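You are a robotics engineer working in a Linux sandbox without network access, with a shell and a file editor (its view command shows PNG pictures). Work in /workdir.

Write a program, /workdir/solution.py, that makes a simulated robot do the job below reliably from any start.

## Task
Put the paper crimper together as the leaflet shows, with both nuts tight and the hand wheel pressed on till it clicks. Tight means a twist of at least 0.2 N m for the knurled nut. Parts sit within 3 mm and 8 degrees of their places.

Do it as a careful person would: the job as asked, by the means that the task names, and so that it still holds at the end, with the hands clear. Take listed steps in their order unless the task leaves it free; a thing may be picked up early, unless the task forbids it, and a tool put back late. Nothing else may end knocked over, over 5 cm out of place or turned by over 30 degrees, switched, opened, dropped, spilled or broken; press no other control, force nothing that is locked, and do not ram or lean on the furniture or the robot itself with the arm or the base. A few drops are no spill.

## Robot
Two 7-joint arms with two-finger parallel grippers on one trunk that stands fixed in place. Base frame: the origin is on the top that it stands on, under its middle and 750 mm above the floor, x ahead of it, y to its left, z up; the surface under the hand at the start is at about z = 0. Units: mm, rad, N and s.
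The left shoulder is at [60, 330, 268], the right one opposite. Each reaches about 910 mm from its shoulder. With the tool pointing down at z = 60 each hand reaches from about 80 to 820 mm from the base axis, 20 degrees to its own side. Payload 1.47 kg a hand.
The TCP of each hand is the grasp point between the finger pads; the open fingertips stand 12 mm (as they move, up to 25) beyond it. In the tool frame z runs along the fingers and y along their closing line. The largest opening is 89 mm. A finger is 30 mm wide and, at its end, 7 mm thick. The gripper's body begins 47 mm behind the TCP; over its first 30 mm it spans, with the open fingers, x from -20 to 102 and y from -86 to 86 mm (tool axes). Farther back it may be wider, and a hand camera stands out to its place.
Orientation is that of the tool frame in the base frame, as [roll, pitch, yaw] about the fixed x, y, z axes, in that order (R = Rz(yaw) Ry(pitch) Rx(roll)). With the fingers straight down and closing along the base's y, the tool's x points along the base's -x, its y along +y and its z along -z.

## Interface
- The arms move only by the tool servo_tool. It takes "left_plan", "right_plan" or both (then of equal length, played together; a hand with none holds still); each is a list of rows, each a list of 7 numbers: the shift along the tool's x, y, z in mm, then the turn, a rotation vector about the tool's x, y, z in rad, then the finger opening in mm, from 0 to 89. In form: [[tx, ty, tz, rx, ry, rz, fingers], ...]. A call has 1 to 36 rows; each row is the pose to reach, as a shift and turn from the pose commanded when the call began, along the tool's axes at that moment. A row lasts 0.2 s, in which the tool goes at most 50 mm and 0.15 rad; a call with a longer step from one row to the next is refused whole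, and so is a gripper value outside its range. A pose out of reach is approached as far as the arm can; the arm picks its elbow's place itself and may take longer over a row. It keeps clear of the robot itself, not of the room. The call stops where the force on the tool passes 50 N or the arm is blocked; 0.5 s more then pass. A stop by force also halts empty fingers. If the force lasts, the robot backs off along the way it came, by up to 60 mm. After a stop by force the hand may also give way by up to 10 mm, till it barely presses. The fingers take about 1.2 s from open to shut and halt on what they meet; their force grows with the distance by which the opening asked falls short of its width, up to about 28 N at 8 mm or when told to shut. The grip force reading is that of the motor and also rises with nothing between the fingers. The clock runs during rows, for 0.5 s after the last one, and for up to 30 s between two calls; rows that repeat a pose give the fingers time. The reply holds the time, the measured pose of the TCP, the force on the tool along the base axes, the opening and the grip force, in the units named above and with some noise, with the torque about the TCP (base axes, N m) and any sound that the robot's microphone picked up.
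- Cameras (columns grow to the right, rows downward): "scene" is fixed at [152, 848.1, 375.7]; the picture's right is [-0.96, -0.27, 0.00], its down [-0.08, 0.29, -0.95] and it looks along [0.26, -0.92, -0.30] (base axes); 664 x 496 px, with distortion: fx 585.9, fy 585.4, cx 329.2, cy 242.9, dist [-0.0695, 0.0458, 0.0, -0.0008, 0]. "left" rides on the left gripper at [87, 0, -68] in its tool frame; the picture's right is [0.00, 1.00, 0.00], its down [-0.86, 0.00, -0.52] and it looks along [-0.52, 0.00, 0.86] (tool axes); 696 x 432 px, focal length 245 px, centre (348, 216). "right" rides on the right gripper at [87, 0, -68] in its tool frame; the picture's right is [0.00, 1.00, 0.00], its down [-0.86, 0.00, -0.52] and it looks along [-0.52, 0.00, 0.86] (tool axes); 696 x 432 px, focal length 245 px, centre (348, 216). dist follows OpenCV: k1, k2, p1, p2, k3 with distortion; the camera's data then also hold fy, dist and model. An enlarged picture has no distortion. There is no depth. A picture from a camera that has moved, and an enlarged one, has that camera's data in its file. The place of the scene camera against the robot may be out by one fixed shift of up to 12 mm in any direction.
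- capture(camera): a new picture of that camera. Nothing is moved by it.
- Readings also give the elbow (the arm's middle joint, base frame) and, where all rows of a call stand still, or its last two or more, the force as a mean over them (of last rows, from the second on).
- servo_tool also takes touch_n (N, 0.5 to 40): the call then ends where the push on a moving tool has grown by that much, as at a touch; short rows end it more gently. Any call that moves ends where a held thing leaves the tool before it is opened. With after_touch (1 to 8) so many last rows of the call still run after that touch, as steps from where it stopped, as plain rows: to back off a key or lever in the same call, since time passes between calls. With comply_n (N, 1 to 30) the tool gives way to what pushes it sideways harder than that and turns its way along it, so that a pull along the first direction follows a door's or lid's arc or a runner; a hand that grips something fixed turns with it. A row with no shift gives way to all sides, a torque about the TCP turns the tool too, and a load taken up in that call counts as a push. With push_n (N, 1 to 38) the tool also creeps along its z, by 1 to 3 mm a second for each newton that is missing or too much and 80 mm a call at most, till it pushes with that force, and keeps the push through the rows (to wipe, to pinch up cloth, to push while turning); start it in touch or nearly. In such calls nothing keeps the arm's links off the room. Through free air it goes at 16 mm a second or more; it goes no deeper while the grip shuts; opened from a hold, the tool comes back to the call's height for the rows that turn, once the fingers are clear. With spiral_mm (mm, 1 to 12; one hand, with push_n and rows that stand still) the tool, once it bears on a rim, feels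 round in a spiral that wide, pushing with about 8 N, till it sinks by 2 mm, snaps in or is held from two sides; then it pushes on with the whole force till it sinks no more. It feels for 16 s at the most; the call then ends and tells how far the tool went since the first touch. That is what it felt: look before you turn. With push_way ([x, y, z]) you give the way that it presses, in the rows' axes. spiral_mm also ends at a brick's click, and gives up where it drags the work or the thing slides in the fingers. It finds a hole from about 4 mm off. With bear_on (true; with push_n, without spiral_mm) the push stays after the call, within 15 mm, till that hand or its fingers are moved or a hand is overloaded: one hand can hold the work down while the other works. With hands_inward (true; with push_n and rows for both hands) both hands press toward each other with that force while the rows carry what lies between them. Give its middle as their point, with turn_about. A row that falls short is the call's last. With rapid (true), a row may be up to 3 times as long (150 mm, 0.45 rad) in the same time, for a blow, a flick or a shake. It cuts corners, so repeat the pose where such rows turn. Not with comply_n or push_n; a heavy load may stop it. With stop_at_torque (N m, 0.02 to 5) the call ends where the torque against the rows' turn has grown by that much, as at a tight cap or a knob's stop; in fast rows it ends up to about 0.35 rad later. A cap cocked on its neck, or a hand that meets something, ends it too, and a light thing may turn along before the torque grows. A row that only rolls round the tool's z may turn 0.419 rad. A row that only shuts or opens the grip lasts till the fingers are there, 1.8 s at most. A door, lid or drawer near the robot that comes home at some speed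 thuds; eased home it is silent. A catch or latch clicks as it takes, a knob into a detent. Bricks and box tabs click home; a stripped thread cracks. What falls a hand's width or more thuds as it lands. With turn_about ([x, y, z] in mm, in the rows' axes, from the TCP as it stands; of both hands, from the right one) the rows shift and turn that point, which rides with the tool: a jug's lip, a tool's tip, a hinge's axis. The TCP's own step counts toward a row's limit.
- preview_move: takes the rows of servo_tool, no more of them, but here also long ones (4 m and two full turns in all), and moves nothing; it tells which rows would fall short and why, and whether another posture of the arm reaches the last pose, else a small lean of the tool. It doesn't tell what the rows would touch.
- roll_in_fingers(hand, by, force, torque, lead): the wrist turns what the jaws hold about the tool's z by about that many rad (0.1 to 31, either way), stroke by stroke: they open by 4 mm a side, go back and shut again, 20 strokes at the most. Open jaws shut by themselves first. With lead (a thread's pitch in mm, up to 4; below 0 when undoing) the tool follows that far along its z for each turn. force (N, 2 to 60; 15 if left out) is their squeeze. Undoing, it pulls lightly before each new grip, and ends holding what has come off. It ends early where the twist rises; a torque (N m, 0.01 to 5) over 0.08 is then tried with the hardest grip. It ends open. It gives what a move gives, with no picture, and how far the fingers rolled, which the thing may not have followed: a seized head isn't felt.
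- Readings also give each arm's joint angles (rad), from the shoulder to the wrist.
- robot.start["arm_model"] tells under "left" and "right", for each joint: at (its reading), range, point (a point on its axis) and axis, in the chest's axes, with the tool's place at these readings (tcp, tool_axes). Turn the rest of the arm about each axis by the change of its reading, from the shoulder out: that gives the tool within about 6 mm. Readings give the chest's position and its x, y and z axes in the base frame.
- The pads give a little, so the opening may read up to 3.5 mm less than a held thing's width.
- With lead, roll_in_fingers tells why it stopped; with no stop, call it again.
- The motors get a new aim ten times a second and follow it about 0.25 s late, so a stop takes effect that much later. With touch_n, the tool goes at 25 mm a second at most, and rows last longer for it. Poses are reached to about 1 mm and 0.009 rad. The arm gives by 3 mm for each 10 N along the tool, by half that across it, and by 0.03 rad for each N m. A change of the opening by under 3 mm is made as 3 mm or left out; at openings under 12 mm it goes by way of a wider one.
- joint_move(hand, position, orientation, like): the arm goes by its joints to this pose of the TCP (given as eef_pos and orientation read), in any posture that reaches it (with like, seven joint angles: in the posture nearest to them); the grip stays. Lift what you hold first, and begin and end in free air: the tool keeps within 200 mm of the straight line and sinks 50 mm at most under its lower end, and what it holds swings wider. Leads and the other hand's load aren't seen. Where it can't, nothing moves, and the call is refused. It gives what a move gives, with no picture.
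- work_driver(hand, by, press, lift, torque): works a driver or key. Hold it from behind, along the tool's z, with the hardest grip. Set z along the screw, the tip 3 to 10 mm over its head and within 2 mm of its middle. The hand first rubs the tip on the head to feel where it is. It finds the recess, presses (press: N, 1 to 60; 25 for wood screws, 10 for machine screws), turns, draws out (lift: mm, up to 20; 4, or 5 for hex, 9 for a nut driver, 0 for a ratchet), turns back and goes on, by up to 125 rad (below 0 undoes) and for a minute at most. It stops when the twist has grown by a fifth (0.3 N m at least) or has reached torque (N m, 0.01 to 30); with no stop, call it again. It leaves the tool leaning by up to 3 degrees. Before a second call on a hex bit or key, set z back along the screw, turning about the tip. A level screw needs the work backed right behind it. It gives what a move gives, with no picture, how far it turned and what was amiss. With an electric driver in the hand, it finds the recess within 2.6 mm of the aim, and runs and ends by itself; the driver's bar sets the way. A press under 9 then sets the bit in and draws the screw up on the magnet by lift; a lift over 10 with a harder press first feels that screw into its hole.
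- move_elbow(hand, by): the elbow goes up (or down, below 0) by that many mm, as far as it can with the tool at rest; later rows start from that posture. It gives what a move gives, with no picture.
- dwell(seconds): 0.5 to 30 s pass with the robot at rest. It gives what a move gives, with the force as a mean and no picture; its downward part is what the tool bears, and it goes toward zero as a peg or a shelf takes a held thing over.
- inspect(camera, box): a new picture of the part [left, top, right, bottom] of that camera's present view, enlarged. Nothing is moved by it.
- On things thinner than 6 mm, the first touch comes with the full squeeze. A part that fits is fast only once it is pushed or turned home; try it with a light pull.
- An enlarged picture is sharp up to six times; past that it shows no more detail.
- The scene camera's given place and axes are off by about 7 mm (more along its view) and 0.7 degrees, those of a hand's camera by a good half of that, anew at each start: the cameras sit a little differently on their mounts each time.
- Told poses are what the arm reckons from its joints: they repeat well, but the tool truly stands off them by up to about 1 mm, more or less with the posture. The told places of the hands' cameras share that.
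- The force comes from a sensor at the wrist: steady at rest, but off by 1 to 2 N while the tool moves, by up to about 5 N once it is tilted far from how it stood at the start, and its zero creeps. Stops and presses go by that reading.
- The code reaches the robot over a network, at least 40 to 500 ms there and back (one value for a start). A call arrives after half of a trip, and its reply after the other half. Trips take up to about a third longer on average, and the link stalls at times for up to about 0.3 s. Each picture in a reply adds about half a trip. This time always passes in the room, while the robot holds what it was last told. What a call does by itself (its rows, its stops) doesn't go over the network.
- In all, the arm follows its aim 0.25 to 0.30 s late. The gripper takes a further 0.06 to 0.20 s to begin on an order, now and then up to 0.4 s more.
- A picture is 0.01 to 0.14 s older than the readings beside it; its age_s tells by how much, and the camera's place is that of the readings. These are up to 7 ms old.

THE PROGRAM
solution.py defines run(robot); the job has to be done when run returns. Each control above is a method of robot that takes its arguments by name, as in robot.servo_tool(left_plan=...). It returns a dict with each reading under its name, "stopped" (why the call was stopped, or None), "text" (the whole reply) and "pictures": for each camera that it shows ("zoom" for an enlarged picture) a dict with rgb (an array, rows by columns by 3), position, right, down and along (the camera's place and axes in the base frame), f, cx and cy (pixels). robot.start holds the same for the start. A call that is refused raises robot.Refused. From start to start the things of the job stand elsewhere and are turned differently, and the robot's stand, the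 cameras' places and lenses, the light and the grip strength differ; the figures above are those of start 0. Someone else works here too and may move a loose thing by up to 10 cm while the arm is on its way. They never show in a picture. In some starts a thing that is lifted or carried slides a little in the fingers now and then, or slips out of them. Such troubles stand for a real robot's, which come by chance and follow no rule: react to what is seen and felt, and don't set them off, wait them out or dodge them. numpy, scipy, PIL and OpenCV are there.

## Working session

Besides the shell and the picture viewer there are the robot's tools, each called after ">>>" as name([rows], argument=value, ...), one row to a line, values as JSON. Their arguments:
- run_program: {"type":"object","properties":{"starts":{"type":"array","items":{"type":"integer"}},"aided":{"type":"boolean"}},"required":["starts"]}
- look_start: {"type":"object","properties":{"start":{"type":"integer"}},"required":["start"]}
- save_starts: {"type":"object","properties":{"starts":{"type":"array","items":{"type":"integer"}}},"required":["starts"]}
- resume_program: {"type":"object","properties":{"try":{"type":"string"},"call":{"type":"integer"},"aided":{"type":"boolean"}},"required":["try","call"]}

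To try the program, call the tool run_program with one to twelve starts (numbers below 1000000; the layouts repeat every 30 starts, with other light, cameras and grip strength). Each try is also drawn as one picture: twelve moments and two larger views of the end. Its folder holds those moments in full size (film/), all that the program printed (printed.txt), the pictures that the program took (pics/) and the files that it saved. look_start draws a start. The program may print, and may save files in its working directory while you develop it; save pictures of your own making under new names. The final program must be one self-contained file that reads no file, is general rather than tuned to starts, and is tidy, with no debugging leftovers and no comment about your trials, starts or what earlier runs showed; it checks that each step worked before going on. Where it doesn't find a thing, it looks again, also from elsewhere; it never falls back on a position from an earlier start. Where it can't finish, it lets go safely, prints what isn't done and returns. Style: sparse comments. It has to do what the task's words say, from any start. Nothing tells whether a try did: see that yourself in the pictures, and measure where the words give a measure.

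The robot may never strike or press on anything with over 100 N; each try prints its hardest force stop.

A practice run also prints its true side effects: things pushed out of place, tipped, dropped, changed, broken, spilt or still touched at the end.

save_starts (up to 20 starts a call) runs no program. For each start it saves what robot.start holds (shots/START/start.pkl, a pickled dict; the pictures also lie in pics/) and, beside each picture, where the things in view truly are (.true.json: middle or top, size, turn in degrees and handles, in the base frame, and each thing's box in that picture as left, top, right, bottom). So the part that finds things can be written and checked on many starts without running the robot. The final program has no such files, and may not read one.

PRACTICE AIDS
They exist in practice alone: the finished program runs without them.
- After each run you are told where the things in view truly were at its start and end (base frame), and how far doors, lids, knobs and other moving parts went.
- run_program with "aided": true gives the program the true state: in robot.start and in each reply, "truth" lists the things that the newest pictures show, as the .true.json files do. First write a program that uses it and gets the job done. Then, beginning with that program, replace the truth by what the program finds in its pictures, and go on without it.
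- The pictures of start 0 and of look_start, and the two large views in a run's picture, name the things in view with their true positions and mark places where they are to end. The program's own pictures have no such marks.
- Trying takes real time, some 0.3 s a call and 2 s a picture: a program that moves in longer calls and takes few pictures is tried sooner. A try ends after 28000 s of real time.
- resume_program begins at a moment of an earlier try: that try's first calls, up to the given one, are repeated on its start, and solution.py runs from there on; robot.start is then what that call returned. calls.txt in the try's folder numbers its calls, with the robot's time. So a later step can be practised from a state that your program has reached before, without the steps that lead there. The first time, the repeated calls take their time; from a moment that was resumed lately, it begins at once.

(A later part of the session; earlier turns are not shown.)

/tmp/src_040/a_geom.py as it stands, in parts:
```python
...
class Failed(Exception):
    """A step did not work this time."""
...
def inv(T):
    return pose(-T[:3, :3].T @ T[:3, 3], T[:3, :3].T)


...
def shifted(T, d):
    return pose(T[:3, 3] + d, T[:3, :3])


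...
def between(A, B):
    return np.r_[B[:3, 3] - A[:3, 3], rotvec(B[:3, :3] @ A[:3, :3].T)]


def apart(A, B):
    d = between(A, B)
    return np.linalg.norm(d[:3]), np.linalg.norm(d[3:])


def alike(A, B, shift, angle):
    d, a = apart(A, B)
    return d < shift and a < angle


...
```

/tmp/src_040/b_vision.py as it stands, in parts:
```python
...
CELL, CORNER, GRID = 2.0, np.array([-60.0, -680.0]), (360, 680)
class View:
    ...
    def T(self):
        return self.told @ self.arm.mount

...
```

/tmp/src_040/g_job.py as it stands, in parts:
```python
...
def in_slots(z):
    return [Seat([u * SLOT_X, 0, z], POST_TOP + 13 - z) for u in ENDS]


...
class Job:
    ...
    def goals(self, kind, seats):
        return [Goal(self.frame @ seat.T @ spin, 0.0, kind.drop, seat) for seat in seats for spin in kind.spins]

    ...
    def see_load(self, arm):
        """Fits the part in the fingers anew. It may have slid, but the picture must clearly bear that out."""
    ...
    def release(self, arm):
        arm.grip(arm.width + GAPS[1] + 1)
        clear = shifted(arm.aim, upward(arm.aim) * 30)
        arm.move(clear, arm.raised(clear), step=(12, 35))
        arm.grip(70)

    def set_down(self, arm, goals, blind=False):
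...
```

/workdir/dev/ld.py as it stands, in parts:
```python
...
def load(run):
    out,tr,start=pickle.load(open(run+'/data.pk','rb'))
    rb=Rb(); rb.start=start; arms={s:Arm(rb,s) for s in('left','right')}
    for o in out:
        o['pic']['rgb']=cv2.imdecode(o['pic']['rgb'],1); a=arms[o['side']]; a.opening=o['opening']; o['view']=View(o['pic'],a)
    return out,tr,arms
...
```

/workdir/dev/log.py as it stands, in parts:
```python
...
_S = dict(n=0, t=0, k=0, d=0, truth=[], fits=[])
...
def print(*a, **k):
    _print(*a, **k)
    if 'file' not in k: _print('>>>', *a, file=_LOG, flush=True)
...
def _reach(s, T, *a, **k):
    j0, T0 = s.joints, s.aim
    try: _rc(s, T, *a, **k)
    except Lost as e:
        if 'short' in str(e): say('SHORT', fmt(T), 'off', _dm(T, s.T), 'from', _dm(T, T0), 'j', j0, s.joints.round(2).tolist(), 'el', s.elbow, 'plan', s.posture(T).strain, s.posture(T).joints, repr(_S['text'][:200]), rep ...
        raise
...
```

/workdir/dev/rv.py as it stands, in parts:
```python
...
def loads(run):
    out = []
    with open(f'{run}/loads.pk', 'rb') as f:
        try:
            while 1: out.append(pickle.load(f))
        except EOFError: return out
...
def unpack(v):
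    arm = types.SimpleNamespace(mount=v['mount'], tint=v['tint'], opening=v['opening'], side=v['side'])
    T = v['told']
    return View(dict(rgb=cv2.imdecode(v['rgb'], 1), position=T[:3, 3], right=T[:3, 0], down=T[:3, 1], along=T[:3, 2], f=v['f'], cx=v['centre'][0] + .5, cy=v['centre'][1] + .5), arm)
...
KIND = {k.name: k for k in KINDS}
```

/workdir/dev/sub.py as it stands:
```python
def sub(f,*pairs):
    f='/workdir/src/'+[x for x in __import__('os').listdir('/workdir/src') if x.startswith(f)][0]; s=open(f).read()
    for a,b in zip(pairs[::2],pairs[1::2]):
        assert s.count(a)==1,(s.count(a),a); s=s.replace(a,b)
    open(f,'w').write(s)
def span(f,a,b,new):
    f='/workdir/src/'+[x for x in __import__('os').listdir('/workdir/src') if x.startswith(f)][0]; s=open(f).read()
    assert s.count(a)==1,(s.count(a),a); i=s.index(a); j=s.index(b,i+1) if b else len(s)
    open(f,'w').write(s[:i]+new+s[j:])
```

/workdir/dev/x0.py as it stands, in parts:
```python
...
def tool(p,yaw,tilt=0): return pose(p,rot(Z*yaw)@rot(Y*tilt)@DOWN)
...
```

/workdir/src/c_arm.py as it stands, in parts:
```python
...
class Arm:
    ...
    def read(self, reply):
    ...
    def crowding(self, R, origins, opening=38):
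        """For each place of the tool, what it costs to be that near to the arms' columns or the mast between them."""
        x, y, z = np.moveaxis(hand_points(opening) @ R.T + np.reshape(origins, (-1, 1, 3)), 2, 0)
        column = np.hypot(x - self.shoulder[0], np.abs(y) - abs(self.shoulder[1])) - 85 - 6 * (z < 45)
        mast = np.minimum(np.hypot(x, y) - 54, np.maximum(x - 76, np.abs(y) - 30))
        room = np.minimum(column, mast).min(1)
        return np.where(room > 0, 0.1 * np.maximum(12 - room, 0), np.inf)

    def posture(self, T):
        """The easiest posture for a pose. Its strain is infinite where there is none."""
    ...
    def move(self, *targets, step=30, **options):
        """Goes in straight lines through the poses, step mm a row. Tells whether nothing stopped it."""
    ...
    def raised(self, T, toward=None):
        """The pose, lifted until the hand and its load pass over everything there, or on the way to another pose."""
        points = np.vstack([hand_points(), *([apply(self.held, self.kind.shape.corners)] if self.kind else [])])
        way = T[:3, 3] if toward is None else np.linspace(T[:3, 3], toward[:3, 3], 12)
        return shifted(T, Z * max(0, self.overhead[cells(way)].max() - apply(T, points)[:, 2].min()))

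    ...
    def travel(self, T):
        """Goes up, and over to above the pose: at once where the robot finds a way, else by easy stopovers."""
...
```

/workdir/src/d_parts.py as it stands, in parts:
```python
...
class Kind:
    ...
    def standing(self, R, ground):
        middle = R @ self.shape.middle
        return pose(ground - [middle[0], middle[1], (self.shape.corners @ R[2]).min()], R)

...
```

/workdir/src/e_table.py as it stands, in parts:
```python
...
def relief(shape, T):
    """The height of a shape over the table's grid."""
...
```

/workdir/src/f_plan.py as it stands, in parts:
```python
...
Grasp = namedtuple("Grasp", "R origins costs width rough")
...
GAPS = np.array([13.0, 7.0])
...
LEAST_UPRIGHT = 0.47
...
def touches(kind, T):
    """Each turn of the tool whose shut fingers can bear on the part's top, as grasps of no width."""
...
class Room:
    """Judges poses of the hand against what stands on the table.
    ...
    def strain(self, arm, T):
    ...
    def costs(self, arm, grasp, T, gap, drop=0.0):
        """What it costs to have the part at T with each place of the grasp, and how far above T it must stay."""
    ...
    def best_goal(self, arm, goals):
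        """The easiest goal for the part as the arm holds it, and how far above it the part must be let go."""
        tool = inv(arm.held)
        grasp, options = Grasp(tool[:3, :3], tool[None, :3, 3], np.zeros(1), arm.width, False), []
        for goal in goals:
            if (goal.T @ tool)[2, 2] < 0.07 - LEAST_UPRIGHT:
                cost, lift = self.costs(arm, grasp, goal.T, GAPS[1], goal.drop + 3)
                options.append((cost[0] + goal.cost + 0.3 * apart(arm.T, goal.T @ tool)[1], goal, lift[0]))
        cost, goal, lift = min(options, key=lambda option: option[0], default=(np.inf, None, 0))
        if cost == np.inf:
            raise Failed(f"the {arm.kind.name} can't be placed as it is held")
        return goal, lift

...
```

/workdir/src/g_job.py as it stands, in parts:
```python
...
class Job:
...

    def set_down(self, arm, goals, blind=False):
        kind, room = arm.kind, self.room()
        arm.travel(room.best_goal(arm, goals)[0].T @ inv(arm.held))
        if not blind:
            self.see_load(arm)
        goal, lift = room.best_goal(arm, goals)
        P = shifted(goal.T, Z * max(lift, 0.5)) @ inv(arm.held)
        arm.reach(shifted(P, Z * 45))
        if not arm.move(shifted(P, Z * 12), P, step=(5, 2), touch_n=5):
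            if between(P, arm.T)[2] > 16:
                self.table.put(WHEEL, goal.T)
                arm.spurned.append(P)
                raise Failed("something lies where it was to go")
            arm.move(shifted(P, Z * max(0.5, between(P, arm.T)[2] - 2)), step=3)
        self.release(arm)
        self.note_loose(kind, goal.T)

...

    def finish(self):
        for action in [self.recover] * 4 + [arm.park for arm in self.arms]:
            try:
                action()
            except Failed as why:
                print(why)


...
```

```bash
cd /workdir && sed -n 90,100p runs/041_start111/log.txt | cut -c1-220; cat dev/n1.py; cat dev/l4.py | head -40; cat src/e_table.py
```

```text
#313 539s   frame 0.73 [ 0.9  0.5 -0.2][ 0.1 -0.   0. ] n 337
#315 545s   release [-49.6  -0.1  79.5][-0. -0.  0.] F [ 0.1  0.1 -0.5] lean 30
#320 555s frame 0.59 [-0.2 -1.1 -0.8][-0.4 -0.2 -0. ] n 478
#323 560s frame 0.67 [ 0.4  1.3 -0.8][0.3 0.1 0.1] n 455
#324 560s SEATED bearing block ov 0.74 0.81 [-0.6  0.4 -1.4] tilt 0.005 [0.81, 0.59]
#335 574s locate drive roller [216. 306.] -> [219.3 306.   24.3][ 68.  70. -68.] up [-1. -0. -0.] 0.64 3
#335 574s locate top roller [308. 312.] -> [309.4 308.1  24.3][ 69.  70. -69.] up [-1. -0.  0.] 0.35 3
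#335 574s plan left c2.8 w29 g7 10>0 seat
#343 594s picked ov 0.82 0.63 op 28.9 held [ 0.1  0.  -0.4] F [ 0.   0.3 -1.6]
#343 594s insert
#345 598s   load 0.68 [ 0.2 -0.4  0.4][-0.   0.1 -0.1] raw [-0.1 -0.4  0.7] net [ 0.2 -0.4  0.4]
exec(open('dev/rv.py').read())
import sys,time
start=pickle.load(open('shots/0/start.pkl','rb'))
rob=types.SimpleNamespace(start=start)
def mkjob(f):
    bare,ground,frame,T,name,built=pickle.load(open(f,'rb'))
    job=Job(rob); job.table=Table.__new__(Table); job.table.bare,job.table.ground=bare,ground; job.frame=frame
    job.built=[(KIND[k],types.SimpleNamespace(T=q)) for k,q in built]
    for a in job.arms: a.overhead=job.table.overhead()
    return job,KIND[name],T
def lean(P): return round(np.degrees(np.arccos(np.clip(-P[2,2],-1,1))))
if __name__=='__main__':
    job,kind,T=mkjob('runs/036_start87/none724.pk')
    room=job.room((kind.shape,T))
    print(len(room.ways_out(kind,T)))
    for holds in (grasps,touches):
      for arm in job.arms:
        res=[]
        for g in holds(kind,T):
            R=T[:3,:3]@g.R; o=apply(T,g.origins); P=pose(o[g.costs.argmin()],R)
            res.append((arm.posture(P).strain,room.strain(arm,P),arm.crowding(R,o).min(),room.costs(arm,g,T,7.0)[0].min(),lean(P),R[:,2]))
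        A=np.array([r[:4] for r in res]); print(holds.__name__,arm.side,len(A),np.isfinite(A).sum(0),(A[:,0]<1.45).sum())
        for r in sorted(res,key=lambda r:r[0]+min(r[2],1))[:4]: print('   ',np.array(r[:5]),r[5])
    t0=time.time(); p=job.plan(kind,T,on_studs()); print(p and (p.cost,p.arm.side,p.width,p.gap,p.rough,(T@p.tool)[:3,2],lean(p.goal.T@p.tool),p.goal.T[:3,3],p.goal.T[2,:3]),time.time()-t0)
exec(open('dev/rv.py').read())
import sys
n=0
for run in sorted(glob.glob('runs/03[56]_*'))[int(sys.argv[1])::2]:
    if not os.path.exists(run+'/loads.pk'): continue
    for l in loads(run):
        n+=1
        kind=KIND[l[1]]; v=unpack(l[2]); res=[]
        arm=types.SimpleNamespace(kind=kind,T=v.tool,held=l[3],look=lambda *a:v,likeliest_hold=lambda s:s)
        job=types.SimpleNamespace(standing=lambda:[(FRAME,l[5])]+[(KIND[k].shape,l[5]@q) for k,q in l[6]])
        try: Job.see_load(job,arm)
        except Failed: print(run[5:],l[0],'FAILED'); continue
        d=between(l[3],l[4]); e=between(l[3],arm.held)
        ray=unit(l[3][:3,3]-CAMERA[:3,3]); q=(d-e)[:3]; q=q-ray*(q@ray)
        if np.linalg.norm(q)>0.7 or np.linalg.norm((d-e)[3:])>0.03 or np.linalg.norm((d-e)[:3])>3:
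            print(run[5:],l[0],l[1],'old',d[:3],np.degrees(d[3:]),'new',e[:3],np.degrees(e[3:]))


# ---------------------------------------------------------------- the table

LEVELS = np.r_[np.arange(3, 60, 3), np.arange(60, 200, 8), 200, 230, 260]
BOARD_TOP = 9.0
PLACES = np.dstack(np.indices(GRID)) * CELL + CORNER
TO_COLUMN = np.hypot(PLACES[..., 0] - 60, np.abs(PLACES[..., 1]) - 330)
ROBOT_SIDE = (PLACES[..., 0] < 120) | (TO_COLUMN < 90)
IN_REACH = (np.abs(PLACES - [290, 0]) < [290, 600]).all(2) & (TO_COLUMN > 85) & (np.linalg.norm(PLACES, axis=2) > 58)


def cells(points):
    i = np.rint((np.asarray(points)[..., :2] - CORNER) / CELL).astype(int)
    return i[..., 0].clip(0, GRID[0] - 1), i[..., 1].clip(0, GRID[1] - 1)


def disc(radius):
    n = 2 * int(round(radius / CELL)) + 1
    return cv2.getStructuringElement(cv2.MORPH_ELLIPSE, (n, n))


def relief(shape, T):
    """The height of a shape over the table's grid."""
    heights = np.zeros(GRID, np.float32)
    for solid in shape.solids:
        points = apply(T, solid)
        mask = np.zeros(GRID, np.uint8)
        hull = cv2.convexHull(np.rint((points[:, 1::-1] - CORNER[::-1]) / CELL * 8).astype(np.int32))
        heights = np.maximum(heights, cv2.fillConvexPoly(mask, hull, 1, shift=3) * np.float32(points[:, 2].max()))
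    return heights


def votes(views, colour, z):
    """For each cell, the share of the views that show this colour there."""
    maps = np.array([view.from_above(z) for view in views])
    return ((maps == colour).sum(0) / ((maps != UNSEEN).sum(0) + 0.5)).astype(np.float32)


class Table:
    """What stands on the table: all the space that no picture has looked through to bare wood.
    What floats after the first pictures was only out of sight. Later pictures can only lower the tops."""

    def __init__(self, views):
        self.bare = np.zeros((len(LEVELS), *GRID), np.uint8)
        for view in views:
            self.carve(view)
        floating = np.logical_or.accumulate(~self.solid()[LEVELS > 40])
        self.bare[LEVELS > 40] |= floating.astype(np.uint8) * 2
        self.ground = np.zeros(GRID, np.float32)
        wood, board = votes(views, TABLE, BOARD_TOP), votes(views, BOARD, BOARD_TOP)
        mask = cv2.morphologyEx(((board > wood) & (PLACES[..., 0] > 60)).astype(np.uint8), cv2.MORPH_OPEN, disc(8))
        for outline in cv2.findContours(cv2.morphologyEx(mask, cv2.MORPH_CLOSE, disc(10)), cv2.RETR_EXTERNAL,
                                        cv2.CHAIN_APPROX_NONE)[0]:
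            if cv2.contourArea(outline) * CELL ** 2 > 15000:
                corners = cv2.boxPoints(cv2.minAreaRect(outline))
                cv2.fillConvexPoly(self.ground, np.rint(corners).astype(np.int32), BOARD_TOP)

    def carve(self, view):
        for bare, z in zip(self.bare, LEVELS):
            if z < view.eye[2] - 30:
                classes = view.from_above(z)
                wood = ((classes == TABLE) | (classes == BOARD)).astype(np.uint8)
                bare += (cv2.morphologyEx(wood, cv2.MORPH_OPEN, disc(2)) if z > 45 else wood) & (bare < 2)

    def solid(self):
        return self.bare < np.where(LEVELS < 100, 2, 1)[:, None, None]

    def heights(self):
        heights = self.ground.copy()
        for solid, z, top in zip(self.solid(), LEVELS, np.r_[LEVELS[1:], 300]):
            heights[solid & (z > self.ground) & ~ROBOT_SIDE] = top
        return heights

    def overhead(self):
        """How high a travelling hand has to be over each cell."""
        tall = cv2.morphologyEx(self.heights(), cv2.MORPH_OPEN, disc(8))
        return np.maximum(cv2.dilate(tall, disc(120)) + 40, TRAVEL_HEIGHT)

    def take(self, shape, T):
        self.bare[:, cv2.dilate(relief(shape, T), disc(4)) > 0] = 2

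    def put(self, shape, T):
        self.bare[LEVELS[:, None, None] < relief(shape, T)] = 0


def spots(kind, views, skip=0):
    """Where things of the kind's colour and size lie, likeliest first, each with its turn."""
    shares = votes(views, kind.colour, 12 if kind is BASE else 22) * (skip == 0)
    half = np.array(kind.footprint) / 2
    n = int((np.hypot(*half) + 20) / CELL)
    x, y = np.mgrid[-n:n + 1, -n:n + 1] * CELL
    yaws, scores = np.arange(0, np.pi, np.pi / 30 if half[0] > half[1] else np.pi), []
    for yaw in yaws:
        beyond = np.maximum(np.abs(x * np.cos(yaw) + y * np.sin(yaw)) - half[0],
                            np.abs(y * np.cos(yaw) - x * np.sin(yaw)) - half[1])
        inside, rim = beyond < 0, (beyond > 2) & (beyond < 16)
        scores.append(cv2.filter2D(shares, -1, (inside / inside.sum() - rim / rim.sum()).astype(np.float32)))
    score = np.max(scores, 0) * IN_REACH
    peaks = np.argwhere((score == cv2.dilate(score, np.ones((17, 17)))) & (score > 0.1))
    score[ROBOT_SIDE | (np.abs(PLACES) > [500, 480]).any(2)] /= 3
    return [(PLACES[i, j], yaws[np.argmax([s[i, j] for s in scores])])
            for i, j in sorted(peaks, key=lambda p: -score[p[0], p[1]])]


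def overlap(kind, T, views, others):
    """How well the shape covers the part's colour: the share of it that has this colour, less what spills over."""
    inside, beside = [], []
    for view in views:
        v, u = 3 * np.argwhere((view.silhouette(kind.shape, T, 3) * (view.colours != UNSEEN))[::3, ::3]).T
        behind = view.eye + 800 * view.rays(np.c_[u, v])
        own, rest = cover([(kind.shape, T)], behind, view.eye), cover(others, behind, view.eye, 0.5)
        inside.append(view.colours[v, u][own > rest])
        beside.append(view.colours[v, u][own + rest == 0])
    inside, beside = np.concatenate(inside), np.concatenate(beside)
    if len(inside) < 20:
        return 0.0
    return (inside == kind.colour).mean() - (beside == kind.colour).sum() / len(inside)


def centred(kind, views, point):
    """The point where the lines of sight to a small part's colour meet."""
    for _ in range(3):
        A, b = np.eye(3) * 0.05, point * 0.05
        for view in views:
            uv, q = view.project(point)
            pixels = np.argwhere(view.colours == kind.colour)[:, ::-1]
            pixels = pixels[np.linalg.norm(pixels - uv, axis=1) < (kind.shape.radius + 2) * view.f / q[2]]
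            if len(pixels) > 100:
                ray = unit(view.rays(pixels).mean(0))
                across = np.eye(3) - np.outer(ray, ray)
                A, b = A + across, b + across @ view.eye
        point = np.linalg.solve(A, b)
    return point


def locate(kind, views, place, yaw, ground, others=()):
    """Tries every way that a part can lie at a place. Gives the best pose and how well it fits."""
    if kind.footprint[0] > kind.footprint[1]:
        turns, shifts = np.pi, [rot(Z * yaw) @ X * d for d in (-8, 0, 8)]
    else:
        turns, shifts = np.pi / 8, [0]
        place = centred(kind, views, np.r_[place, ground[cells(place)] + 12])[:2]
    foot = np.r_[place, ground[cells(place + 6 * ring(8)[:, :2])].mean()]
    starts = [kind.standing(rot(Z * (yaw + a)) @ align(up, Z), foot + shift) for up, span in kind.rests
              for a in np.arange(0, span - 0.01, turns) for shift in shifts]
    rough = sorted((fit(kind.shape, T, views, COARSE[1:6], others, slack=0.8) for T in starts), key=lambda t: -t[1])
    close = [fit(kind.shape, T, views, NEAR[2:] + FINE[2:], others) for T, _ in rough[:6]]
    T, score = max(close, key=lambda t: t[1] + 0.5 * overlap(kind, t[0], views, others))
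    T = kind.tidied(T)
    up = max(kind.ups(kind.rests), key=lambda up: T[2, :3] @ up)
    if T[2, :3] @ up > 0.988:
        flat = pose(T[:3, 3], align(T[:3, :3] @ up, Z) @ T[:3, :3])
        flat, again = fit(kind.shape, flat, views, FINE, others, (flat, np.eye(3), [5, 5, 5, 1e-4, 1e-4, 1]))
        if again > score - 0.04:
            sunk = foot[2] - apply(flat, kind.shape.corners)[:, 2].min()
            T, score = kind.tidied(shifted(flat, Z * sunk * (abs(sunk) < 2.5))), again
    return T, score * (overlap(kind, T, views, others) > 0.2)
```

```bash
cd /workdir && grep -n "bridge" runs/041_start108/log.txt | head -8 | cut -c1-200; awk '/locate bridge/{f=1} f{print; n++} n>45{exit}' runs/041_start108/log.txt | cut -c1-220
```

```text
103:#349 667s locate bridge plate [ 186. -342.] -> [ 183.3 -347.1    9. ][ -0.  -0. 100.] up [ 0. -0.  1.] 0.72 3
110:#362 699s insert FAILED the bridge plate can't be placed as it is held 
111:>>> bridge plate: the bridge plate can't be placed as it is held
114:#364 701s set_down FAILED the bridge plate can't be placed as it is held 
115:>>> bridge plate: the bridge plate can't be placed as it is held
118:#365 701s set_down FAILED the bridge plate can't be placed as it is held 
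119:>>> bridge plate: the bridge plate can't be placed as it is held
122:#366 701s set_down FAILED the bridge plate can't be placed as it is held 
#349 667s locate bridge plate [ 186. -342.] -> [ 183.3 -347.1    9. ][ -0.  -0. 100.] up [ 0. -0.  1.] 0.72 3
#349 667s plan right c2.5 w32 g13 45>45 seat
#357 690s picked ov 0.99 0.88 op 32.4 held [-0.1  0.  -0.3] F [ 1.5 -2.1 -8.2]
#357 690s insert
#358 690s     REFUSED joint_move it found no way ther [252.1 -21.8 292. ]
#361 699s   load 0.83 [-8.7 -0.6 -4.9][  1.  -28.2   0.3] raw [-8.3 -0.6 -5.3] net [-8.7 -0.6 -4.9]
#362 699s   frame  [0. 0. 0.][0. 0. 0.] n 102
#362 699s insert FAILED the bridge plate can't be placed as it is held 
>>> bridge plate: the bridge plate can't be placed as it is held
#364 701s load 0.84 [-0.7  0.   0.6][-0.  -0.1  0. ] raw [-8.5 -0.6 -5.1] net [-9.4 -0.6 -4.3]
#364 701s set_down
#364 701s set_down FAILED the bridge plate can't be placed as it is held 
>>> bridge plate: the bridge plate can't be placed as it is held
#365 701s load 0.84 [ 0.   0.  -0.1][ 0.1 -0.1  0. ] raw [-8.3 -0.6 -5.3] net [-9.4 -0.6 -4.4]
#365 701s set_down
#365 701s set_down FAILED the bridge plate can't be placed as it is held 
>>> bridge plate: the bridge plate can't be placed as it is held
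#366 701s load 0.84 [ 0.  0. -0.][ 0. -0.  0.] raw [-8.3 -0.6 -5.3] net [-9.4 -0.6 -4.4]
#366 701s set_down
#366 701s set_down FAILED the bridge plate can't be placed as it is held 
>>> bridge plate: the bridge plate can't be placed as it is held
#367 701s load 0.84 [ 0. -0.  0.][-0.  0. -0.] raw [-8.3 -0.6 -5.3] net [-9.4 -0.6 -4.4]
#367 701s set_down
#367 701s set_down FAILED the bridge plate can't be placed as it is held 
>>> bridge plate: the bridge plate can't be placed as it is held
#368 701s load 0.84 [ 0.  0. -0.][ 0. -0.  0.] raw [-8.3 -0.6 -5.3] net [-9.4 -0.6 -4.4]
#368 701s set_down
#368 701s set_down FAILED the bridge plate can't be placed as it is held 
>>> bridge plate: the bridge plate can't be placed as it is held
#369 701s load 0.84 [0. 0. 0.][ 0. -0.  0.] raw [-8.3 -0.6 -5.3] net [-9.4 -0.6 -4.4]
#369 701s set_down
#369 701s set_down FAILED the bridge plate can't be placed as it is held 
>>> bridge plate: the bridge plate can't be placed as it is held
#370 701s load 0.84 [ 0. -0.  0.][-0. -0. -0.] raw [-8.3 -0.6 -5.3] net [-9.4 -0.6 -4.4]
#370 701s set_down
#370 701s set_down FAILED the bridge plate can't be placed as it is held 
>>> bridge plate: the bridge plate can't be placed as it is held
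#371 701s load 0.84 [0. 0. 0.][ 0. -0.  0.] raw [-8.3 -0.6 -5.3] net [-9.4 -0.6 -4.4]
#371 701s set_down
#371 701s set_down FAILED the bridge plate can't be placed as it is held 
>>> bridge plate: the bridge plate can't be placed as it is held
#372 701s load 0.84 [ 0. -0.  0.][-0.  0. -0.] raw [-8.3 -0.6 -5.3] net [-9.4 -0.6 -4.4]
#372 701s set_down
#372 701s set_down FAILED the bridge plate can't be placed as it is held 
>>> bridge plate: the bridge plate can't be placed as it is held
#373 701s load 0.84 [-0.  0. -0.][ 0.  0. -0.] raw [-8.3 -0.6 -5.3] net [-9.4 -0.6 -4.4]
```

```bash
cd /workdir && cat dev/rv.py; python - <<'E'
exec(open('dev/rv.py').read())
for l in loads('runs/041_start108'):
    if l[0] in (361,364):
        v=unpack(l[2]); 
        print(l[0], 'tool', v.tool.round(2), 'plate up before', (v.tool@l[3])[:3,2], 'after', (v.tool@l[4])[:3,2], 'held', l[4].round(2), 'origin', l[7].round(2))
E
sed -n 355,363p runs/041_start108/calls.txt | cut -c1-250
```

```text
# loads the views of a run
import json, glob, pickle, types, os
src = ''.join(open(f).read() for f in sorted(glob.glob('/workdir/src/*.py'))); exec(src)
np.set_printoptions(precision=1, suppress=True, linewidth=200)
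def loads(run):
    out = []
    with open(f'{run}/loads.pk', 'rb') as f:
        try:
            while 1: out.append(pickle.load(f))
        except EOFError: return out
def arms_of(run):
    A = {}
    for l in loads(run):
        v = l[2]; A[v['side']] = types.SimpleNamespace(mount=v['mount'], tint=v['tint'], opening=89, side=v['side'])
    return A
def wide(run, lo, hi, A):
    V = []
    for p in sorted(glob.glob(f'{run}/pics/*.json')):
        n, side = os.path.basename(p)[:-5].split('_')
        if side in A and lo <= int(n) <= hi:
            j = json.load(open(p)); j['rgb'] = cv2.imread(p[:-4] + 'png')[:, :, ::-1].copy()
            for a, b in (('f', 'focal'), ): j.setdefault(a, j.get(b))
            v = View(j, A[side]); v.n = int(n); V.append(v)
    return V
def heat(h): return cv2.applyColorMap((np.sqrt(np.clip(h / 180, 0, 1)) * 255).astype(np.uint8), cv2.COLORMAP_TURBO)[::-1, ::-1]
PAL = np.array([[0,0,0],[120,180,220],[40,90,160],[160,160,0],[0,200,255],[60,60,60],[230,230,230],[180,150,255],[200,0,200],[0,160,0]], np.uint8)
def unpack(v):
    arm = types.SimpleNamespace(mount=v['mount'], tint=v['tint'], opening=v['opening'], side=v['side'])
    T = v['told']
    return View(dict(rgb=cv2.imdecode(v['rgb'], 1), position=T[:3, 3], right=T[:3, 0], down=T[:3, 1], along=T[:3, 2], f=v['f'], cx=v['centre'][0] + .5, cy=v['centre'][1] + .5), arm)
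def draw(v, shape, T, others=(), col=(0, 0, 255), im=None):
    im = v.rgb[:, :, ::-1].copy() if im is None else im
    M = v.match(shape, T, 1, others)
    if M is not None:
        for p in v.project(M[0])[0]: cv2.circle(im, tuple(int(round(x)) for x in p), 1, col, -1)
    return im
KIND = {k.name: k for k in KINDS}
361 tool [[ -0.7   0.   -0.7 252.6]
 [  0.    1.    0.  -21.2]
 [  0.7  -0.   -0.7 292.1]
 [  0.    0.    0.    1. ]] plate up before [-0. -0.  1.] after [-0.5  0.   0.9] held [[ -0.    0.3   1.  -31.2]
 [  1.   -0.    0.   -0.6]
 [  0.    1.   -0.3  31.9]
 [  0.    0.    0.    1. ]] origin [[  -0.2   -1.     0.   184. ]
 [   1.    -0.2    0.  -347. ]
 [  -0.     0.     1.     9. ]
 [   0.     0.     0.     1. ]]
364 tool [[ -0.7   0.   -0.7 252.2]
 [  0.    1.    0.  -22. ]
 [  0.7  -0.   -0.7 307.8]
 [  0.    0.    0.    1. ]] plate up before [-0.5  0.   0.9] after [-0.5  0.   0.9] held [[ -0.    0.3   1.  -31.9]
 [  1.   -0.    0.   -0.6]
 [  0.    1.   -0.3  32.5]
 [  0.    0.    0.    1. ]] origin [[  -0.2   -1.     0.   184. ]
 [   1.    -0.2    0.  -347. ]
 [  -0.     0.     1.     9. ]
 [   0.     0.     0.     1. ]]
355 685.1 s servo_tool
356 687.1 s servo_tool
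357 690.2 s servo_tool
358 697.1 s joint_move
359 698.7 s joint_move
360 698.9 s inspect
361 699.9 s inspect
362 701.3 s servo_tool
363 701.5 s inspect
```

View /workdir/runs/041_start108/v0361_load.jpg

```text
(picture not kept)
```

```bash
cd /workdir && for f in runs/0{36,40,41,35,34,33}*/log.txt; do awk -v f=$f '/locate bridge/{on=1} on&&/plan /{p=$0} on&&/load /{print substr(f,6,14), p, "|", $0; on=0}' $f; done | sed 's/#[0-9]* [0-9]*s//g; s/raw.*//' | grep -v "w14" | cut -c1-170; echo; for f in runs/0{36,40,41,35,34,33}*/log.txt; do awk -v f=$f '/locate bridge/{on=1} on&&/plan /{p=$0} on&&/load /{print substr(f,6,14), p, "|", $0; on=0}' $f; done | sed 's/#[0-9]* [0-9]*s//g; s/raw.*//' | grep "w14" | grep -v " 0>0" | cut -c1-170
```

```text
036_start78/lo  plan right c2.6 w32 g13 45>45 seat |    see_load FAILED the bridge plate sits badly in the fingers 0.32
036_start87/lo  plan right c1.6 w32 g13 15>15 seat |    load 0.89 [1.7 0.1 4.2][-0.1  1.   0.3] 
036_start92/lo  plan right c1.6 w32 g13 30>30 seat |    load 0.85 [0.4 0.  0.4][-0.1  2.3 -0.2] 
040_start100/l  plan right c1.7 w32 g13 30>30 seat |    load 0.80 [ 0.6  0.1 -0. ][ 0.   1.9 -0. ] 
040_start101/l  plan right c1.6 w32 g13 23>23 seat |    load 0.89 [0.4 0.  0.4][-0.  -0.1 -0.2] 
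040_start103/l  plan right c1.6 w32 g13 23>22 seat |    load 0.88 [ 0.3 -0.5  0.1][ 0.  -0.1 -0.1] 
040_start105/l  plan right c2.0 w32 g13 30>30 seat |    load 0.83 [ 0.6 -0.  -0.9][0.  0.3 0.1] 
041_start108/l  plan right c2.5 w32 g13 45>45 seat |    load 0.83 [-8.7 -0.6 -4.9][  1.  -28.2   0.3] 
041_start117/l  plan right c1.6 w32 g13 15>15 seat |    load 0.89 [-0.  -0.1 -0. ][-0.1  0.2 -0.1] 
035_start78/lo  plan right c2.6 w32 g13 45>45 seat |    see_load FAILED the bridge plate sits badly in the fingers 0.30
035_start78/lo  plan right c2.3 w32 g13 45>45 seat |    load 0.32 [-1.   0.7 -3.6][ 0.4 -8.   0.4] 
033_start71/lo  plan right c1.6 w32 g13 23>23 seat |    load 0.86 [ 0.3 -0.3 -0. ][ 0.   0.2 -0.2] 
033_start73/lo  plan right c1.6 w32 g13 23>23 seat |    load 0.83 [-1.1 -0.1  2.7][0.2 0.3 0.1] 

036_start83/lo  plan right c1.8 w14 g13 38>37 seat |    load 0.83 [ 0.2 -0.4  0.2][ 0.4 -0.3 -0.5] 
036_start86/lo  plan right c0.8 w14 g13 15>15 seat |    load 0.83 [-0.2  0.7 -0.2][0.  0.  0.3] 
036_start89/lo  plan right c1.5 w14 g13 23>22 seat |    load 0.90 [ 0.3 -0.2  0.1][ 0.2  0.2 -0.2] 
036_start90/lo  plan right c2.0 w14 g13 45>45 seat |    load 0.88 [0.1 0.1 0.3][-0.2 -0.  -0.1] 
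036_start91/lo  plan right c1.4 w14 g13 23>22 seat |    load 0.82 [-1.4 -0.   7.9][-0.   0.3  0.2] 
036_start93/lo  plan right c2.1 w14 g13 38>38 seat |    load 0.78 [ 0.2 -0.6  0.4][ 0.1  0.1 -0.7] 
036_start95/lo  plan right c1.2 w14 g13 23>22 seat |    load 0.79 [0.2 0.3 0.2][ 0.2 -0.   0.1] 
036_start96/lo  plan right c1.2 w14 g13 23>23 seat |    load 0.85 [-0.3  0.2 -0.2][-0.1  0.1  0.4] 
040_start102/l  plan right c1.0 w14 g13 15>15 seat |    load 0.84 [-0.   0.2 -0.1][0.1 0.3 0.2] 
040_start104/l  plan right c1.0 w14 g13 15>15 seat |    load 0.84 [0.  0.1 0.1][ 0.1 -0.   0. ] 
040_start106/l  plan right c1.0 w14 g13 15>15 seat |    load 0.89 [-0.4  0.2 -0.2][-0.2 -0.1 -0.2] 
040_start107/l  plan right c1.3 w14 g13 23>23 seat |    load 0.80 [-0.2 -0.1  0.1][-0.  -0.4 -0.1] 
040_start109/l  plan right c1.1 w14 g13 23>22 seat |    load 0.82 [-0.  -0.2  0. ][ 0.  -0.2 -0.4] 
040_start98/lo  plan right c1.2 w14 g13 23>22 seat |    load 0.87 [ 0.3 -0.1  0.1][ 0.   0.1 -0.2] 
041_start110/l  plan right c1.3 w14 g13 15>15 seat |    load 0.85 [ 0.2  0.3 -0.1][-0.2  0.   0.6] 
041_start111/l  plan right c1.3 w14 g13 15>15 seat |    load 0.83 [-0.2 -0.2 -0.4][-0.   0.2 -0. ] 
041_start112/l  plan right c0.6 w14 g13 11>3 seat |    load 0.87 [-0.6  0.2 -0.4][ 0.1 -0.1  0.4] 
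041_start113/l  plan right c1.8 w14 g13 38>37 seat |    load 0.82 [ 0.  -0.4 -0.1][ 0.3 -0.3 -0.2] 
041_start114/l  plan right c1.2 w14 g13 23>23 seat |    load 0.86 [-0.3  0.5 -0.1][ 0.1 -0.1  0.6] 
041_start115/l  plan right c1.8 w14 g13 15>15 seat |    load 0.89 [-0.3  0.4 -0.6][-0.3  0.5  0.1] 
041_start116/l  plan right c0.8 w14 g13 15>15 seat |    load 0.83 [-0.2  0.3 -0.2][-0.4  0.1 -0.1] 
041_start119/l  plan right c1.5 w14 g13 23>22 seat |    load 0.88 [ 0.1 -0.3  0.1][ 0.2  0.  -0.3] 
041_start136/l  plan right c1.0 w14 g13 15>15 seat |    load 0.87 [-0.8  0.2 -0.5][-0.1  0.2  0.1] 
035_start60/lo  plan right c2.0 w14 g13 45>45 seat |    load 0.79 [-3.3 -0.1  3.1][ 0.5 -0.3 -0.8] 
035_start65/lo  plan right c1.2 w14 g13 22>22 seat |    load 0.76 [ 0.5 -0.   0.3][ 0.2 -0.1 -0.3] 
035_start81/lo  plan right c1.3 w14 g13 15>15 seat |    load 0.86 [ 0.1  0.2 -0.2][-0.   0.1  0.2] 
035_start82/lo  plan right c0.6 w14 g13 11>3 seat |    load 0.90 [-0.4 -0.1 -0.2][ 0.   0.1 -0. ] 
035_start83/lo  plan right c1.8 w14 g13 38>37 seat |    load 0.84 [ 0.2 -0.4  0.5][ 0.4 -0.5 -0.6] 
035_start84/lo  plan right c1.2 w14 g13 23>23 seat |    load 0.81 [-2.6  0.2  6.6][ 0.1 -0.2  0.2] 
035_start85/lo  plan right c1.7 w14 g13 15>15 seat |    load 0.87 [-0.2 -0.1 -0.3][-0.3  0.2 -0.1] 
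033_start60/lo  plan right c2.0 w14 g13 45>45 seat |    load 0.86 [-0.3 -0.4 -0.2][-0.2 -0.2 -0.8] 
033_start63/lo  plan right c2.1 w14 g13 37>38 seat |    load 0.82 [-2.5 -0.3  3.1][-0.   0.1 -0.3] 
033_start65/lo  plan right c1.2 w14 g13 23>23 seat |    load 0.76 [ 0.2 -0.   0.2][ 0.1 -0.2 -0.2] 
033_start66/lo  plan right c1.2 w14 g13 23>23 seat |    load 0.84 [ 0.  -0.2 -0.1][ 0.1  0.1 -0.3] 
033_start68/lo  plan right c1.2 w14 g13 23>23 seat |    load 0.90 [-0.2 -0.  -0.2][ 0.2  0.  -0.5] 
033_start72/lo  plan right c1.0 w14 g13 15>15 seat |    load 0.85 [-0.3 -0.5 -0.7][-0. -0. -1.] 
033_start74/lo  plan right c1.0 w14 g13 15>15 seat |    load 0.85 [-0.2 -0.5 -0.1][ 0.1  0.  -0.1] 
033_start80/lo  plan right c1.3 w14 g13 15>15 seat |    load 0.90 [ 0.4  0.2 -0. ][-0.1  0.1  0.4] 
```

```bash
cd /workdir && cat > /tmp/t111.py <<'E'
exec(open('dev/rv.py').read())
start=pickle.load(open('shots/0/start.pkl','rb'))
rob=types.SimpleNamespace(start=start)
job=Job(rob)
for l in loads('runs/041_start111'):
    if l[0] in (100,127,308):
        job.frame=l[5]; job.built=[(KIND[k],types.SimpleNamespace(T=q)) for k,q in l[6]]
        known=np.max([relief(*t) for t in job.standing()],0)
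        room=Room(np.zeros(GRID,np.float32),known,12)
        arm=job.arms[1]; arm.held=l[4]; arm.kind=KIND[l[1]]; arm.width=19.6; arm.T=unpack(l[2]).tool
        for goal in job.goals(arm.kind,in_slots(27)):
            P=goal.T@inv(arm.held)
            if P[2,2]<-0.4 and apart(P,arm.T)[1]<0.3:
                g=Grasp(inv(arm.held)[:3,:3],inv(arm.held)[None,:3,3],np.zeros(1),19.6,False)
                print(l[0],P[:3,3],round(arm.posture(P).strain,2),round(arm.posture(arm.raised(P)).strain,2),room.strain(arm,P),arm.crowding(P[:3,:3],P[:3,3],26.6),room.costs(arm,g,goal.T,7.0,53))
E
python /tmp/t111.py
```

```text
100 [191.8 -58.6  48.4] 0.06 0.09 0.05998868865203346 [0.] (array([2.3]), array([47.7]))
100 [232.3  32.8  48. ] 0.16 0.04 0.16126526433225363 [0.] (array([2.]), array([25.5]))
127 [191.2 -58.1  48.8] 0.06 0.09 0.060989942113504954 [0.] (array([inf]), array([53.3]))
127 [231.6  33.4  48.6] 0.16 0.04 0.16064669196244294 [0.] (array([2.]), array([25.7]))
308 [191.4 -58.2  49. ] 0.06 0.09 0.059962646337180535 [0.] (array([2.4]), array([52.9]))
308 [231.8  33.2  48.9] 0.16 0.04 0.1606464130377339 [0.] (array([2.]), array([25.4]))
```

```bash
cd /workdir && for s in 115 136; do grep -B5 -A12 SHORT runs/041_start$s/log.txt | cut -c1-200; echo; done; grep -B6 -A6 SHORT runs/041_start118/log.txt | cut -c1-200
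```

```text
#506 851s plan left c2.7 w45 g13 60>33 seat
#514 874s picked ov 0.95 0.75 op 44.5 held [-0.4  0.   0.3] F [ 0.2 -0.7 -0.6]
#514 874s insert
#516 878s   load 0.84 [1.2 0.4 1.1][ 0.1 -0.1 -0.1] raw [1.6 0.4 0.8] net [1.2 0.4 1.1]
#517 878s   frame 0.65 [ 0.3  1.6 -1.1][0.1 0.1 0.2] n 198
#518 883s   SHORT [ 242.3 -105.3   97.1][-83. 122.   5.] off [ -0.7  -0.9 109.3][-0.2 -0.2 -0.3] from [ -1.1  -1.8 187.2][-0.1 -0.3 -0.2] j [ 1.4  0.2  0.   1.7 -0.5  1.6 -0.5] [1.45, 0.24, -0.04, 1.8
#518 883s insert FAILED the left hand fell short 0.65
>>> hand wheel: the left hand fell short
#520 884s load 0.84 [ 0.  0. -0.][-0.  -0.  -0.1] raw [1.6 0.4 0.8] net [1.2 0.4 1.1]
#520 884s set_down
#523 895s   release [142.  141.4  25.4][  0.  -0. -58.] F [ 0.1 -0.8 -0.4] lean 60
#569 976s survey [295.2   0.1   0.8][-0.  0. 64.] [array([-2. ,  2.5,  1.7]), array([-1.1,  2.7,  4.1])] {'bea': [], 'pre': [[58, -12]], 'dri': [[486, -360], [278, -474], [214, -470], [576, 326]], 'to
#580 991s locate hand wheel [230. 192.] -> [230.4 190.8  24.5][ 0.  0. 36.] up [-0.  0.  1.] 0.64 3
#580 991s plan left c2.8 w45 g13 60>33 seat
#588 1014s picked ov 0.95 0.74 op 44.5 held [0.1 0.  0.2] F [-0.2 -0.9 -0.2]
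#588 1014s insert
#590 1018s   load 0.83 [1.2 0.4 1.2][ 0.2  0.1 -0.1] raw [1.4 0.4 1. ] net [1.2 0.4 1.2]
#591 1018s   frame 0.65 [ 0.7  1.1 -0.6][0.  0.1 0.4] n 199

#570 952s plan left c3.1 w45 g13 60>33 seat
#578 975s picked ov 0.92 0.90 op 44.4 held [ 0.1  0.  -0.1] F [-0.3  0.5 -0.2]
#578 975s insert
#580 979s   load 0.86 [0.2 0.  0.1][-0.5  0.2  0.4] raw [ 0.5  0.  -0.2] net [0.2 0.  0.1]
#581 979s   frame 0.69 [-1.8  1.1 -0.1][-0.1  0.1  0. ] n 198
#582 987s   SHORT [ 272.9 -105.2   97.5][-95. 112.   9.] off [ 0.6 -0.2 46.5][ 0.3  0.3 -0.2] from [  1.8  -1.3 186.8][ 0.1  0.6 -0.2] j [ 1.4  0.3 -0.   1.5 -0.4  1.7 -0.4] [1.32, 0.41, 0.0, 1.77, -0
#582 987s insert FAILED the left hand fell short 0.69
>>> hand wheel: the left hand fell short
#584 988s load 0.87 [-0. -0.  0.][-0.1  0.1  0.1] raw [ 0.5  0.  -0.1] net [0.2 0.  0.1]
#584 988s set_down
#587 998s     ! servo_tool {'stopped': 'in row 12 (luch as was asked; the '} [396.2 175.8  38.7] F [-0.3  0.5  0.3] op 44.4
#588 999s   release [172.4 -52.5  23.6][  0.  -0. -41.] F [-1.7  0.8  6.4] lean 60
#634 1075s survey [305.3   9.6   0.2][ 0. -0. 76.] [array([1.1, 0.4, 2.3]), array([-1.6, -0.1,  1.9])] {'bea': [], 'pre': [[216, -446], [216, -444], [300, -446]], 'dri': [[214, -472], [498, -378], [28
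#646 1093s locate hand wheel [394. 166.] -> [393.1 166.   15.5][ 0.  0. 36.] up [-0.  0.  1.] 0.61 3
#646 1093s plan left c3.0 w45 g13 60>33 seat
#654 1116s picked ov 0.88 0.90 op 44.4 held [0.2 0.  0.1] F [-0.1  0.5 -0.3]
#654 1116s insert
#656 1120s   load 0.85 [0.2 0.  0. ][-0.5 -0.   0.4] raw [ 0.5  0.  -0.2] net [0.2 0.  0. ]

#123 227s picked ov 0.97 0.84 op 19.6 held [-0.2  0.   0.2] F [-0.1  0.3 -1.5]
#123 227s insert
#124 227s     REFUSED joint_move it found no way ther [257.8  38.9 275.5]
#126 232s     REFUSED joint_move it found no way ther [257.8  38.9 275.5]
#128 235s   load 0.85 [-0.5  0.1 -0.2][-0.2 -0.1  0.5] raw [-0.8  0.1  0.1] net [-0.5  0.1 -0.2]
#129 235s   frame 0.76 [ 1.2  1.1 -0.3][ 0.  -0.3  0.1] n 264
#130 237s   SHORT [258.4  39.7 182.3][107. -77.  62.] off [-0.9 -1.8 95.4][ 1.5  0.4 -1. ] from [-0.6 -0.8 94.2][ 0.7 -0.  -0.5] j [ 1.2  0.5  0.3  1.4 -0.6  2.2  2.6] [1.18, 0.52, 0.26, 1.39, -0.57, 
#130 237s insert FAILED the right hand fell short 0.76
>>> bearing block: the right hand fell short
#131 237s load 0.86 [-0.1  0.   0.1][-0.2 -0.3  0.2] raw [-1.2  0.1  0.5] net [-0.6  0.1 -0.1]
#131 237s set_down
#134 249s   release [  20.7 -280.2   23.5][ 87. -25. -26.] F [-0.2  0.3 -1. ] lean 29
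#182 329s survey [216.5   4.5  -0. ][ 0.  0. 17.] [array([0.9, 0.1, 7. ]), array([ 0.3, -1.7, -4.9])] {'bea': [[320, -254]], 'pre': [[182, -234], [294, -382], [218, -442], [578, -548]], 'dri': [[214, 
```

```bash
cd /workdir && cp -r src /tmp/src_041 && python - <<'E'
exec(open('dev/sub.py').read())
sub('f','''            if (goal.T @ tool)[2, 2] < 0.07 - LEAST_UPRIGHT:
                cost, lift = self.costs(arm, grasp, goal.T, GAPS[1], goal.drop + 3)''','''            if (goal.T @ tool)[2, 2] < -LEAST_UPRIGHT / 2:
                cost, lift = self.costs(arm, grasp, goal.T, GAPS[1], 1.2 * goal.drop + 3)''')
sub('f','''        if cost == np.inf:
            raise Failed(f"the {arm.kind.name} can't be placed as it is held")''','''        if cost == np.inf:
            arm.spurned.append(arm.T)
            raise Failed(f"the {arm.kind.name} can't be placed as it is held")''')
sub('g','''    def set_down(self, arm, goals, blind=False):
        kind, room = arm.kind, self.room()
        arm.travel(room.best_goal(arm, goals)[0].T @ inv(arm.held))
        if not blind:
            self.see_load(arm)
        goal, lift = room.best_goal(arm, goals)
''','''    def set_down(self, arm, goals, blind=False):
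        """A part that has swivelled too far in the fingers is set down as it was taken: the table rights it."""
        def choose():
            with suppress(Failed):
                return room.best_goal(arm, goals)
            arm.held = arm.taken
            return room.best_goal(arm, goals)

        kind, room = arm.kind, self.room()
        arm.travel(choose()[0].T @ inv(arm.held))
        if not blind:
            self.see_load(arm)
        goal, lift = choose()
''')
sub('g','''    def finish(self):
        for action in [self.recover] * 4 + [arm.park for arm in self.arms]:
''','''    def let_go(self):
        """Lowers what is still held to where it was taken, until it touches."""
        for arm in self.arms:
            if arm.kind:
                arm.travel(arm.origin @ inv(arm.taken))
                arm.move(arm.origin @ inv(arm.taken), step=8, touch_n=5)
                self.release(arm)

    def finish(self):
        for action in [self.recover] * 3 + [self.let_go] + [arm.park for arm in self.arms]:
''')
E
python - <<'E'
p='/workdir/dev/log.py'; s=open(p).read()
s=s.replace("repr(_S['text'][:200]), repr(_S['text'][-300:]))","[l for l in _S['text'].split('\\n') if not l.startswith(('left_', 'right_', 'chest', 'time'))])")
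open(p,'w').write(s)
E
grep -n "SHORT" dev/log.py | cut -c1-400; sed -n 515,521p runs/041_start115/calls.txt; ls runs/041_start115 | grep -v "^v0" | head -20
```

```text
145:        if 'short' in str(e): say('SHORT', fmt(T), 'off', _dm(T, s.T), 'from', _dm(T, T0), 'j', j0, s.joints.round(2).tolist(), 'el', s.elbow, 'plan', s.posture(T).strain, s.posture(T).joints, [l for l in _S['text'].split('\n') if not l.startswith(('left_', 'right_', 'chest', 'time'))])
515 877.8 s joint_move
516 877.8 s inspect
517 878.8 s inspect
518 882.9 s servo_tool
519 884.1 s servo_tool
520 884.1 s inspect
521 889.0 s joint_move
calls.txt
film
film.png
loads.pk
log.txt
pics
printed.txt
solution.py
```

```bash
cd /workdir && cat > /tmp/x1.py <<'E'
def run(robot):
    arm = Arm(robot, "left"); arm.asked = 0.0
    print(arm.T.round(2), arm.joints, arm.elbow)
    T = shifted(arm.T, np.array([1.1, 1.8, -187.2]))
    for k in range(4):
        r = arm.move(T, step=8, touch_n=9)
        print(k, r, between(T, arm.T)[:3], arm.elbow, arm.joints.round(2).tolist(), [l for l in _S['text'].split('\n') if not l.startswith(('left_', 'right_', 'chest', 'time'))])
        if alike(arm.T, T, 3, 0.04): break
E
dev/mk /tmp/x1.py
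```

```text
(no output)
```

>>> resume_program(try="041_start115", call=517)

```text
start 115: the program ran to its end; ended at 885 s after 4 calls; force stops 0; side effects: crimp wheel is still touched; picture: runs/042_start115/film.png
truly, at the start (base frame, mm): pressure block middle [183.0, -408.0, 22.0], turned 101.0 degrees; bearing block middle [330.0, -237.0, 22.0], turned -47.0 degrees; pressure block middle [322.0, -402.0, 22.0], turned -83.0 degrees; drive roller middle [214.0, 307.0, 23.0], turned -179.0 degrees; top roller middle [304.0, 319.0, 23.0], turned -179.0 degrees; bridge plate middle [200.0, -246.0, 23.0], turned -5.0 degrees; knurled nut middle [330.0, -312.0, 19.0], turned 126.0 degrees; knurled nut middle [212.0, -323.0, 19.0], turned -63.0 degrees; hand wheel middle [228.0, 188.0, 22.0], turned -83.0 degrees; glue nozzle middle [480.0, -345.0, 169.0], turned to 120.0 degrees (shut 0.0, open 120.0); glue bottle collar middle [480.0, -345.0, 150.0], turned -128.0 degrees; glue bottle middle [480.0, -345.0, 78.0], turned -128.0 degrees; bird house ornament middle [509.0, -607.0, 138.0], turned -144.0 degrees; oval sign middle [500.0, -595.0, 91.0], turned -144.0 degrees; orange middle [646.0, -526.0, 106.0], turned -41.0 degrees; orange middle [674.0, -591.0, 164.0], turned -90.0 degrees
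truly, at the end (base frame, mm): crimper frame middle [295.0, 1.0, 70.0], turned -115.0 degrees; bearing block middle [274.0, -45.0, 27.0], turned -115.0 degrees; pressure block middle [273.0, -45.0, 97.0], turned -115.0 degrees; drive roller middle [290.0, -9.0, 48.0], turned -25.0 degrees; top roller middle [296.0, 1.0, 76.0], turned 155.0 degrees; bridge plate middle [295.0, 0.0, 125.0], turned 65.0 degrees; knurled nut middle [301.0, 53.0, 130.0], turned 99.0 degrees; knurled nut middle [289.0, -52.0, 130.0], turned -52.0 degrees; rose bouquet middle [427.0, -811.0, 145.0], turned -90.0 degrees; parts board middle [250.0, -267.0, 5.0], turned -86.0 degrees; paper snip middle [200.0, 89.0, 0.0], its own corners [[198.0, 90.0, 0.0], [200.0, 87.0, 0.0], [203.0, 88.0, 0.0], [201.0, 92.0, 0.0]], 100% lying open; narrow three-petal cone middle [429.0, 14.0, 27.0], its own corners [[403.0, 43.0, 2.0], [417.0, -24.0, 2.0], [454.0, -14.0, 2.0], [460.0, 41.0, 1.0]], 67% lying open; bird house ornament middle [509.0, -607.0, 138.0], turned -144.0 degrees; sixty second key middle [207.0, -589.0, 99.0], slid to -0.0 (shut 0.0, open 2.0); wide two-petal cone middle [496.0, -36.0, 11.0], its own corners [[466.0, -28.0, 23.0], [486.0, -63.0, 1.0], [497.0, -70.0, 15.0], [514.0, -21.0, 4.0]], 47% lying open; wide three-petal cone middle [432.0, 96.0, 18.0], its own corners [[397.0, 130.0, 16.0], [405.0, 57.0, 9.0], [423.0, 57.0, 30.0], [458.0, 102.0, 3.0]], 49% lying open
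truly, parts that move: glue nozzle turns from 0 (shut) to 120 (open) degrees: 120 at the start, 120 to 120 on the way, 120 at the end; sixty second key slides from 0 (shut) to 2 (open) mm: -0 at the start, -0 to -0 on the way, -0 at the end; thirty second key slides from 0 (shut) to 2 (open) mm: -0 at the start, -0 to -0 on the way, -0 at the end
[[  -0.3   -0.9    0.4  241.7]
 [  -0.8    0.4    0.3 -107.1]
 [  -0.5   -0.3   -0.8  284.5]
 [   0.     0.     0.     1. ]] [ 1.4  0.2  0.   1.7 -0.5  1.6 -0.5] [ 76.9 224.  545.8]
0 True [ -0.8  -0.9 109.3] [ 75.9 210.2 540.1] [1.46, 0.24, -0.06, 1.84, -0.48, 1.4, -0.38] ['left hand out of reach, approached as far as the arm can: row 11 (row 11: the arm would meet the other arm; short by 8.0 mm and 0.0 rad)', "left joints allow a turn about the tool's z of: [0.873, -3.491]"]
1 True [ -0.8  -1.1 109.4] [ 75.9 210.2 540.1] [1.46, 0.24, -0.06, 1.84, -0.48, 1.4, -0.38] ['left hand out of reach, approached as far as the arm can: row 1 (row 1: the arm would meet the other arm; short by 8.0 mm and 0.0 rad)', "left joints allow a turn about the tool's z of: [0.873, -3.491]"]
2 True [ -0.8  -1.1 109.4] [ 75.9 210.2 540.1] [1.46, 0.24, -0.06, 1.84, -0.48, 1.4, -0.38] ['left hand out of reach, approached as far as the arm can: row 1 (row 1: the arm would meet the other arm; short by 8.0 mm and 0.0 rad)', "left joints allow a turn about the tool's z of: [0.873, -3.491]"]
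3 True [ -0.8  -1.1 109.4] [ 75.9 210.2 540.1] [1.46, 0.24, -0.06, 1.84, -0.48, 1.4, -0.38] ['left hand out of reach, approached as far as the arm can: row 1 (row 1: the arm would meet the other arm; short by 8.0 mm and 0.0 rad)', "left joints allow a turn about the tool's z of: [0.873, -3.491]"]
```

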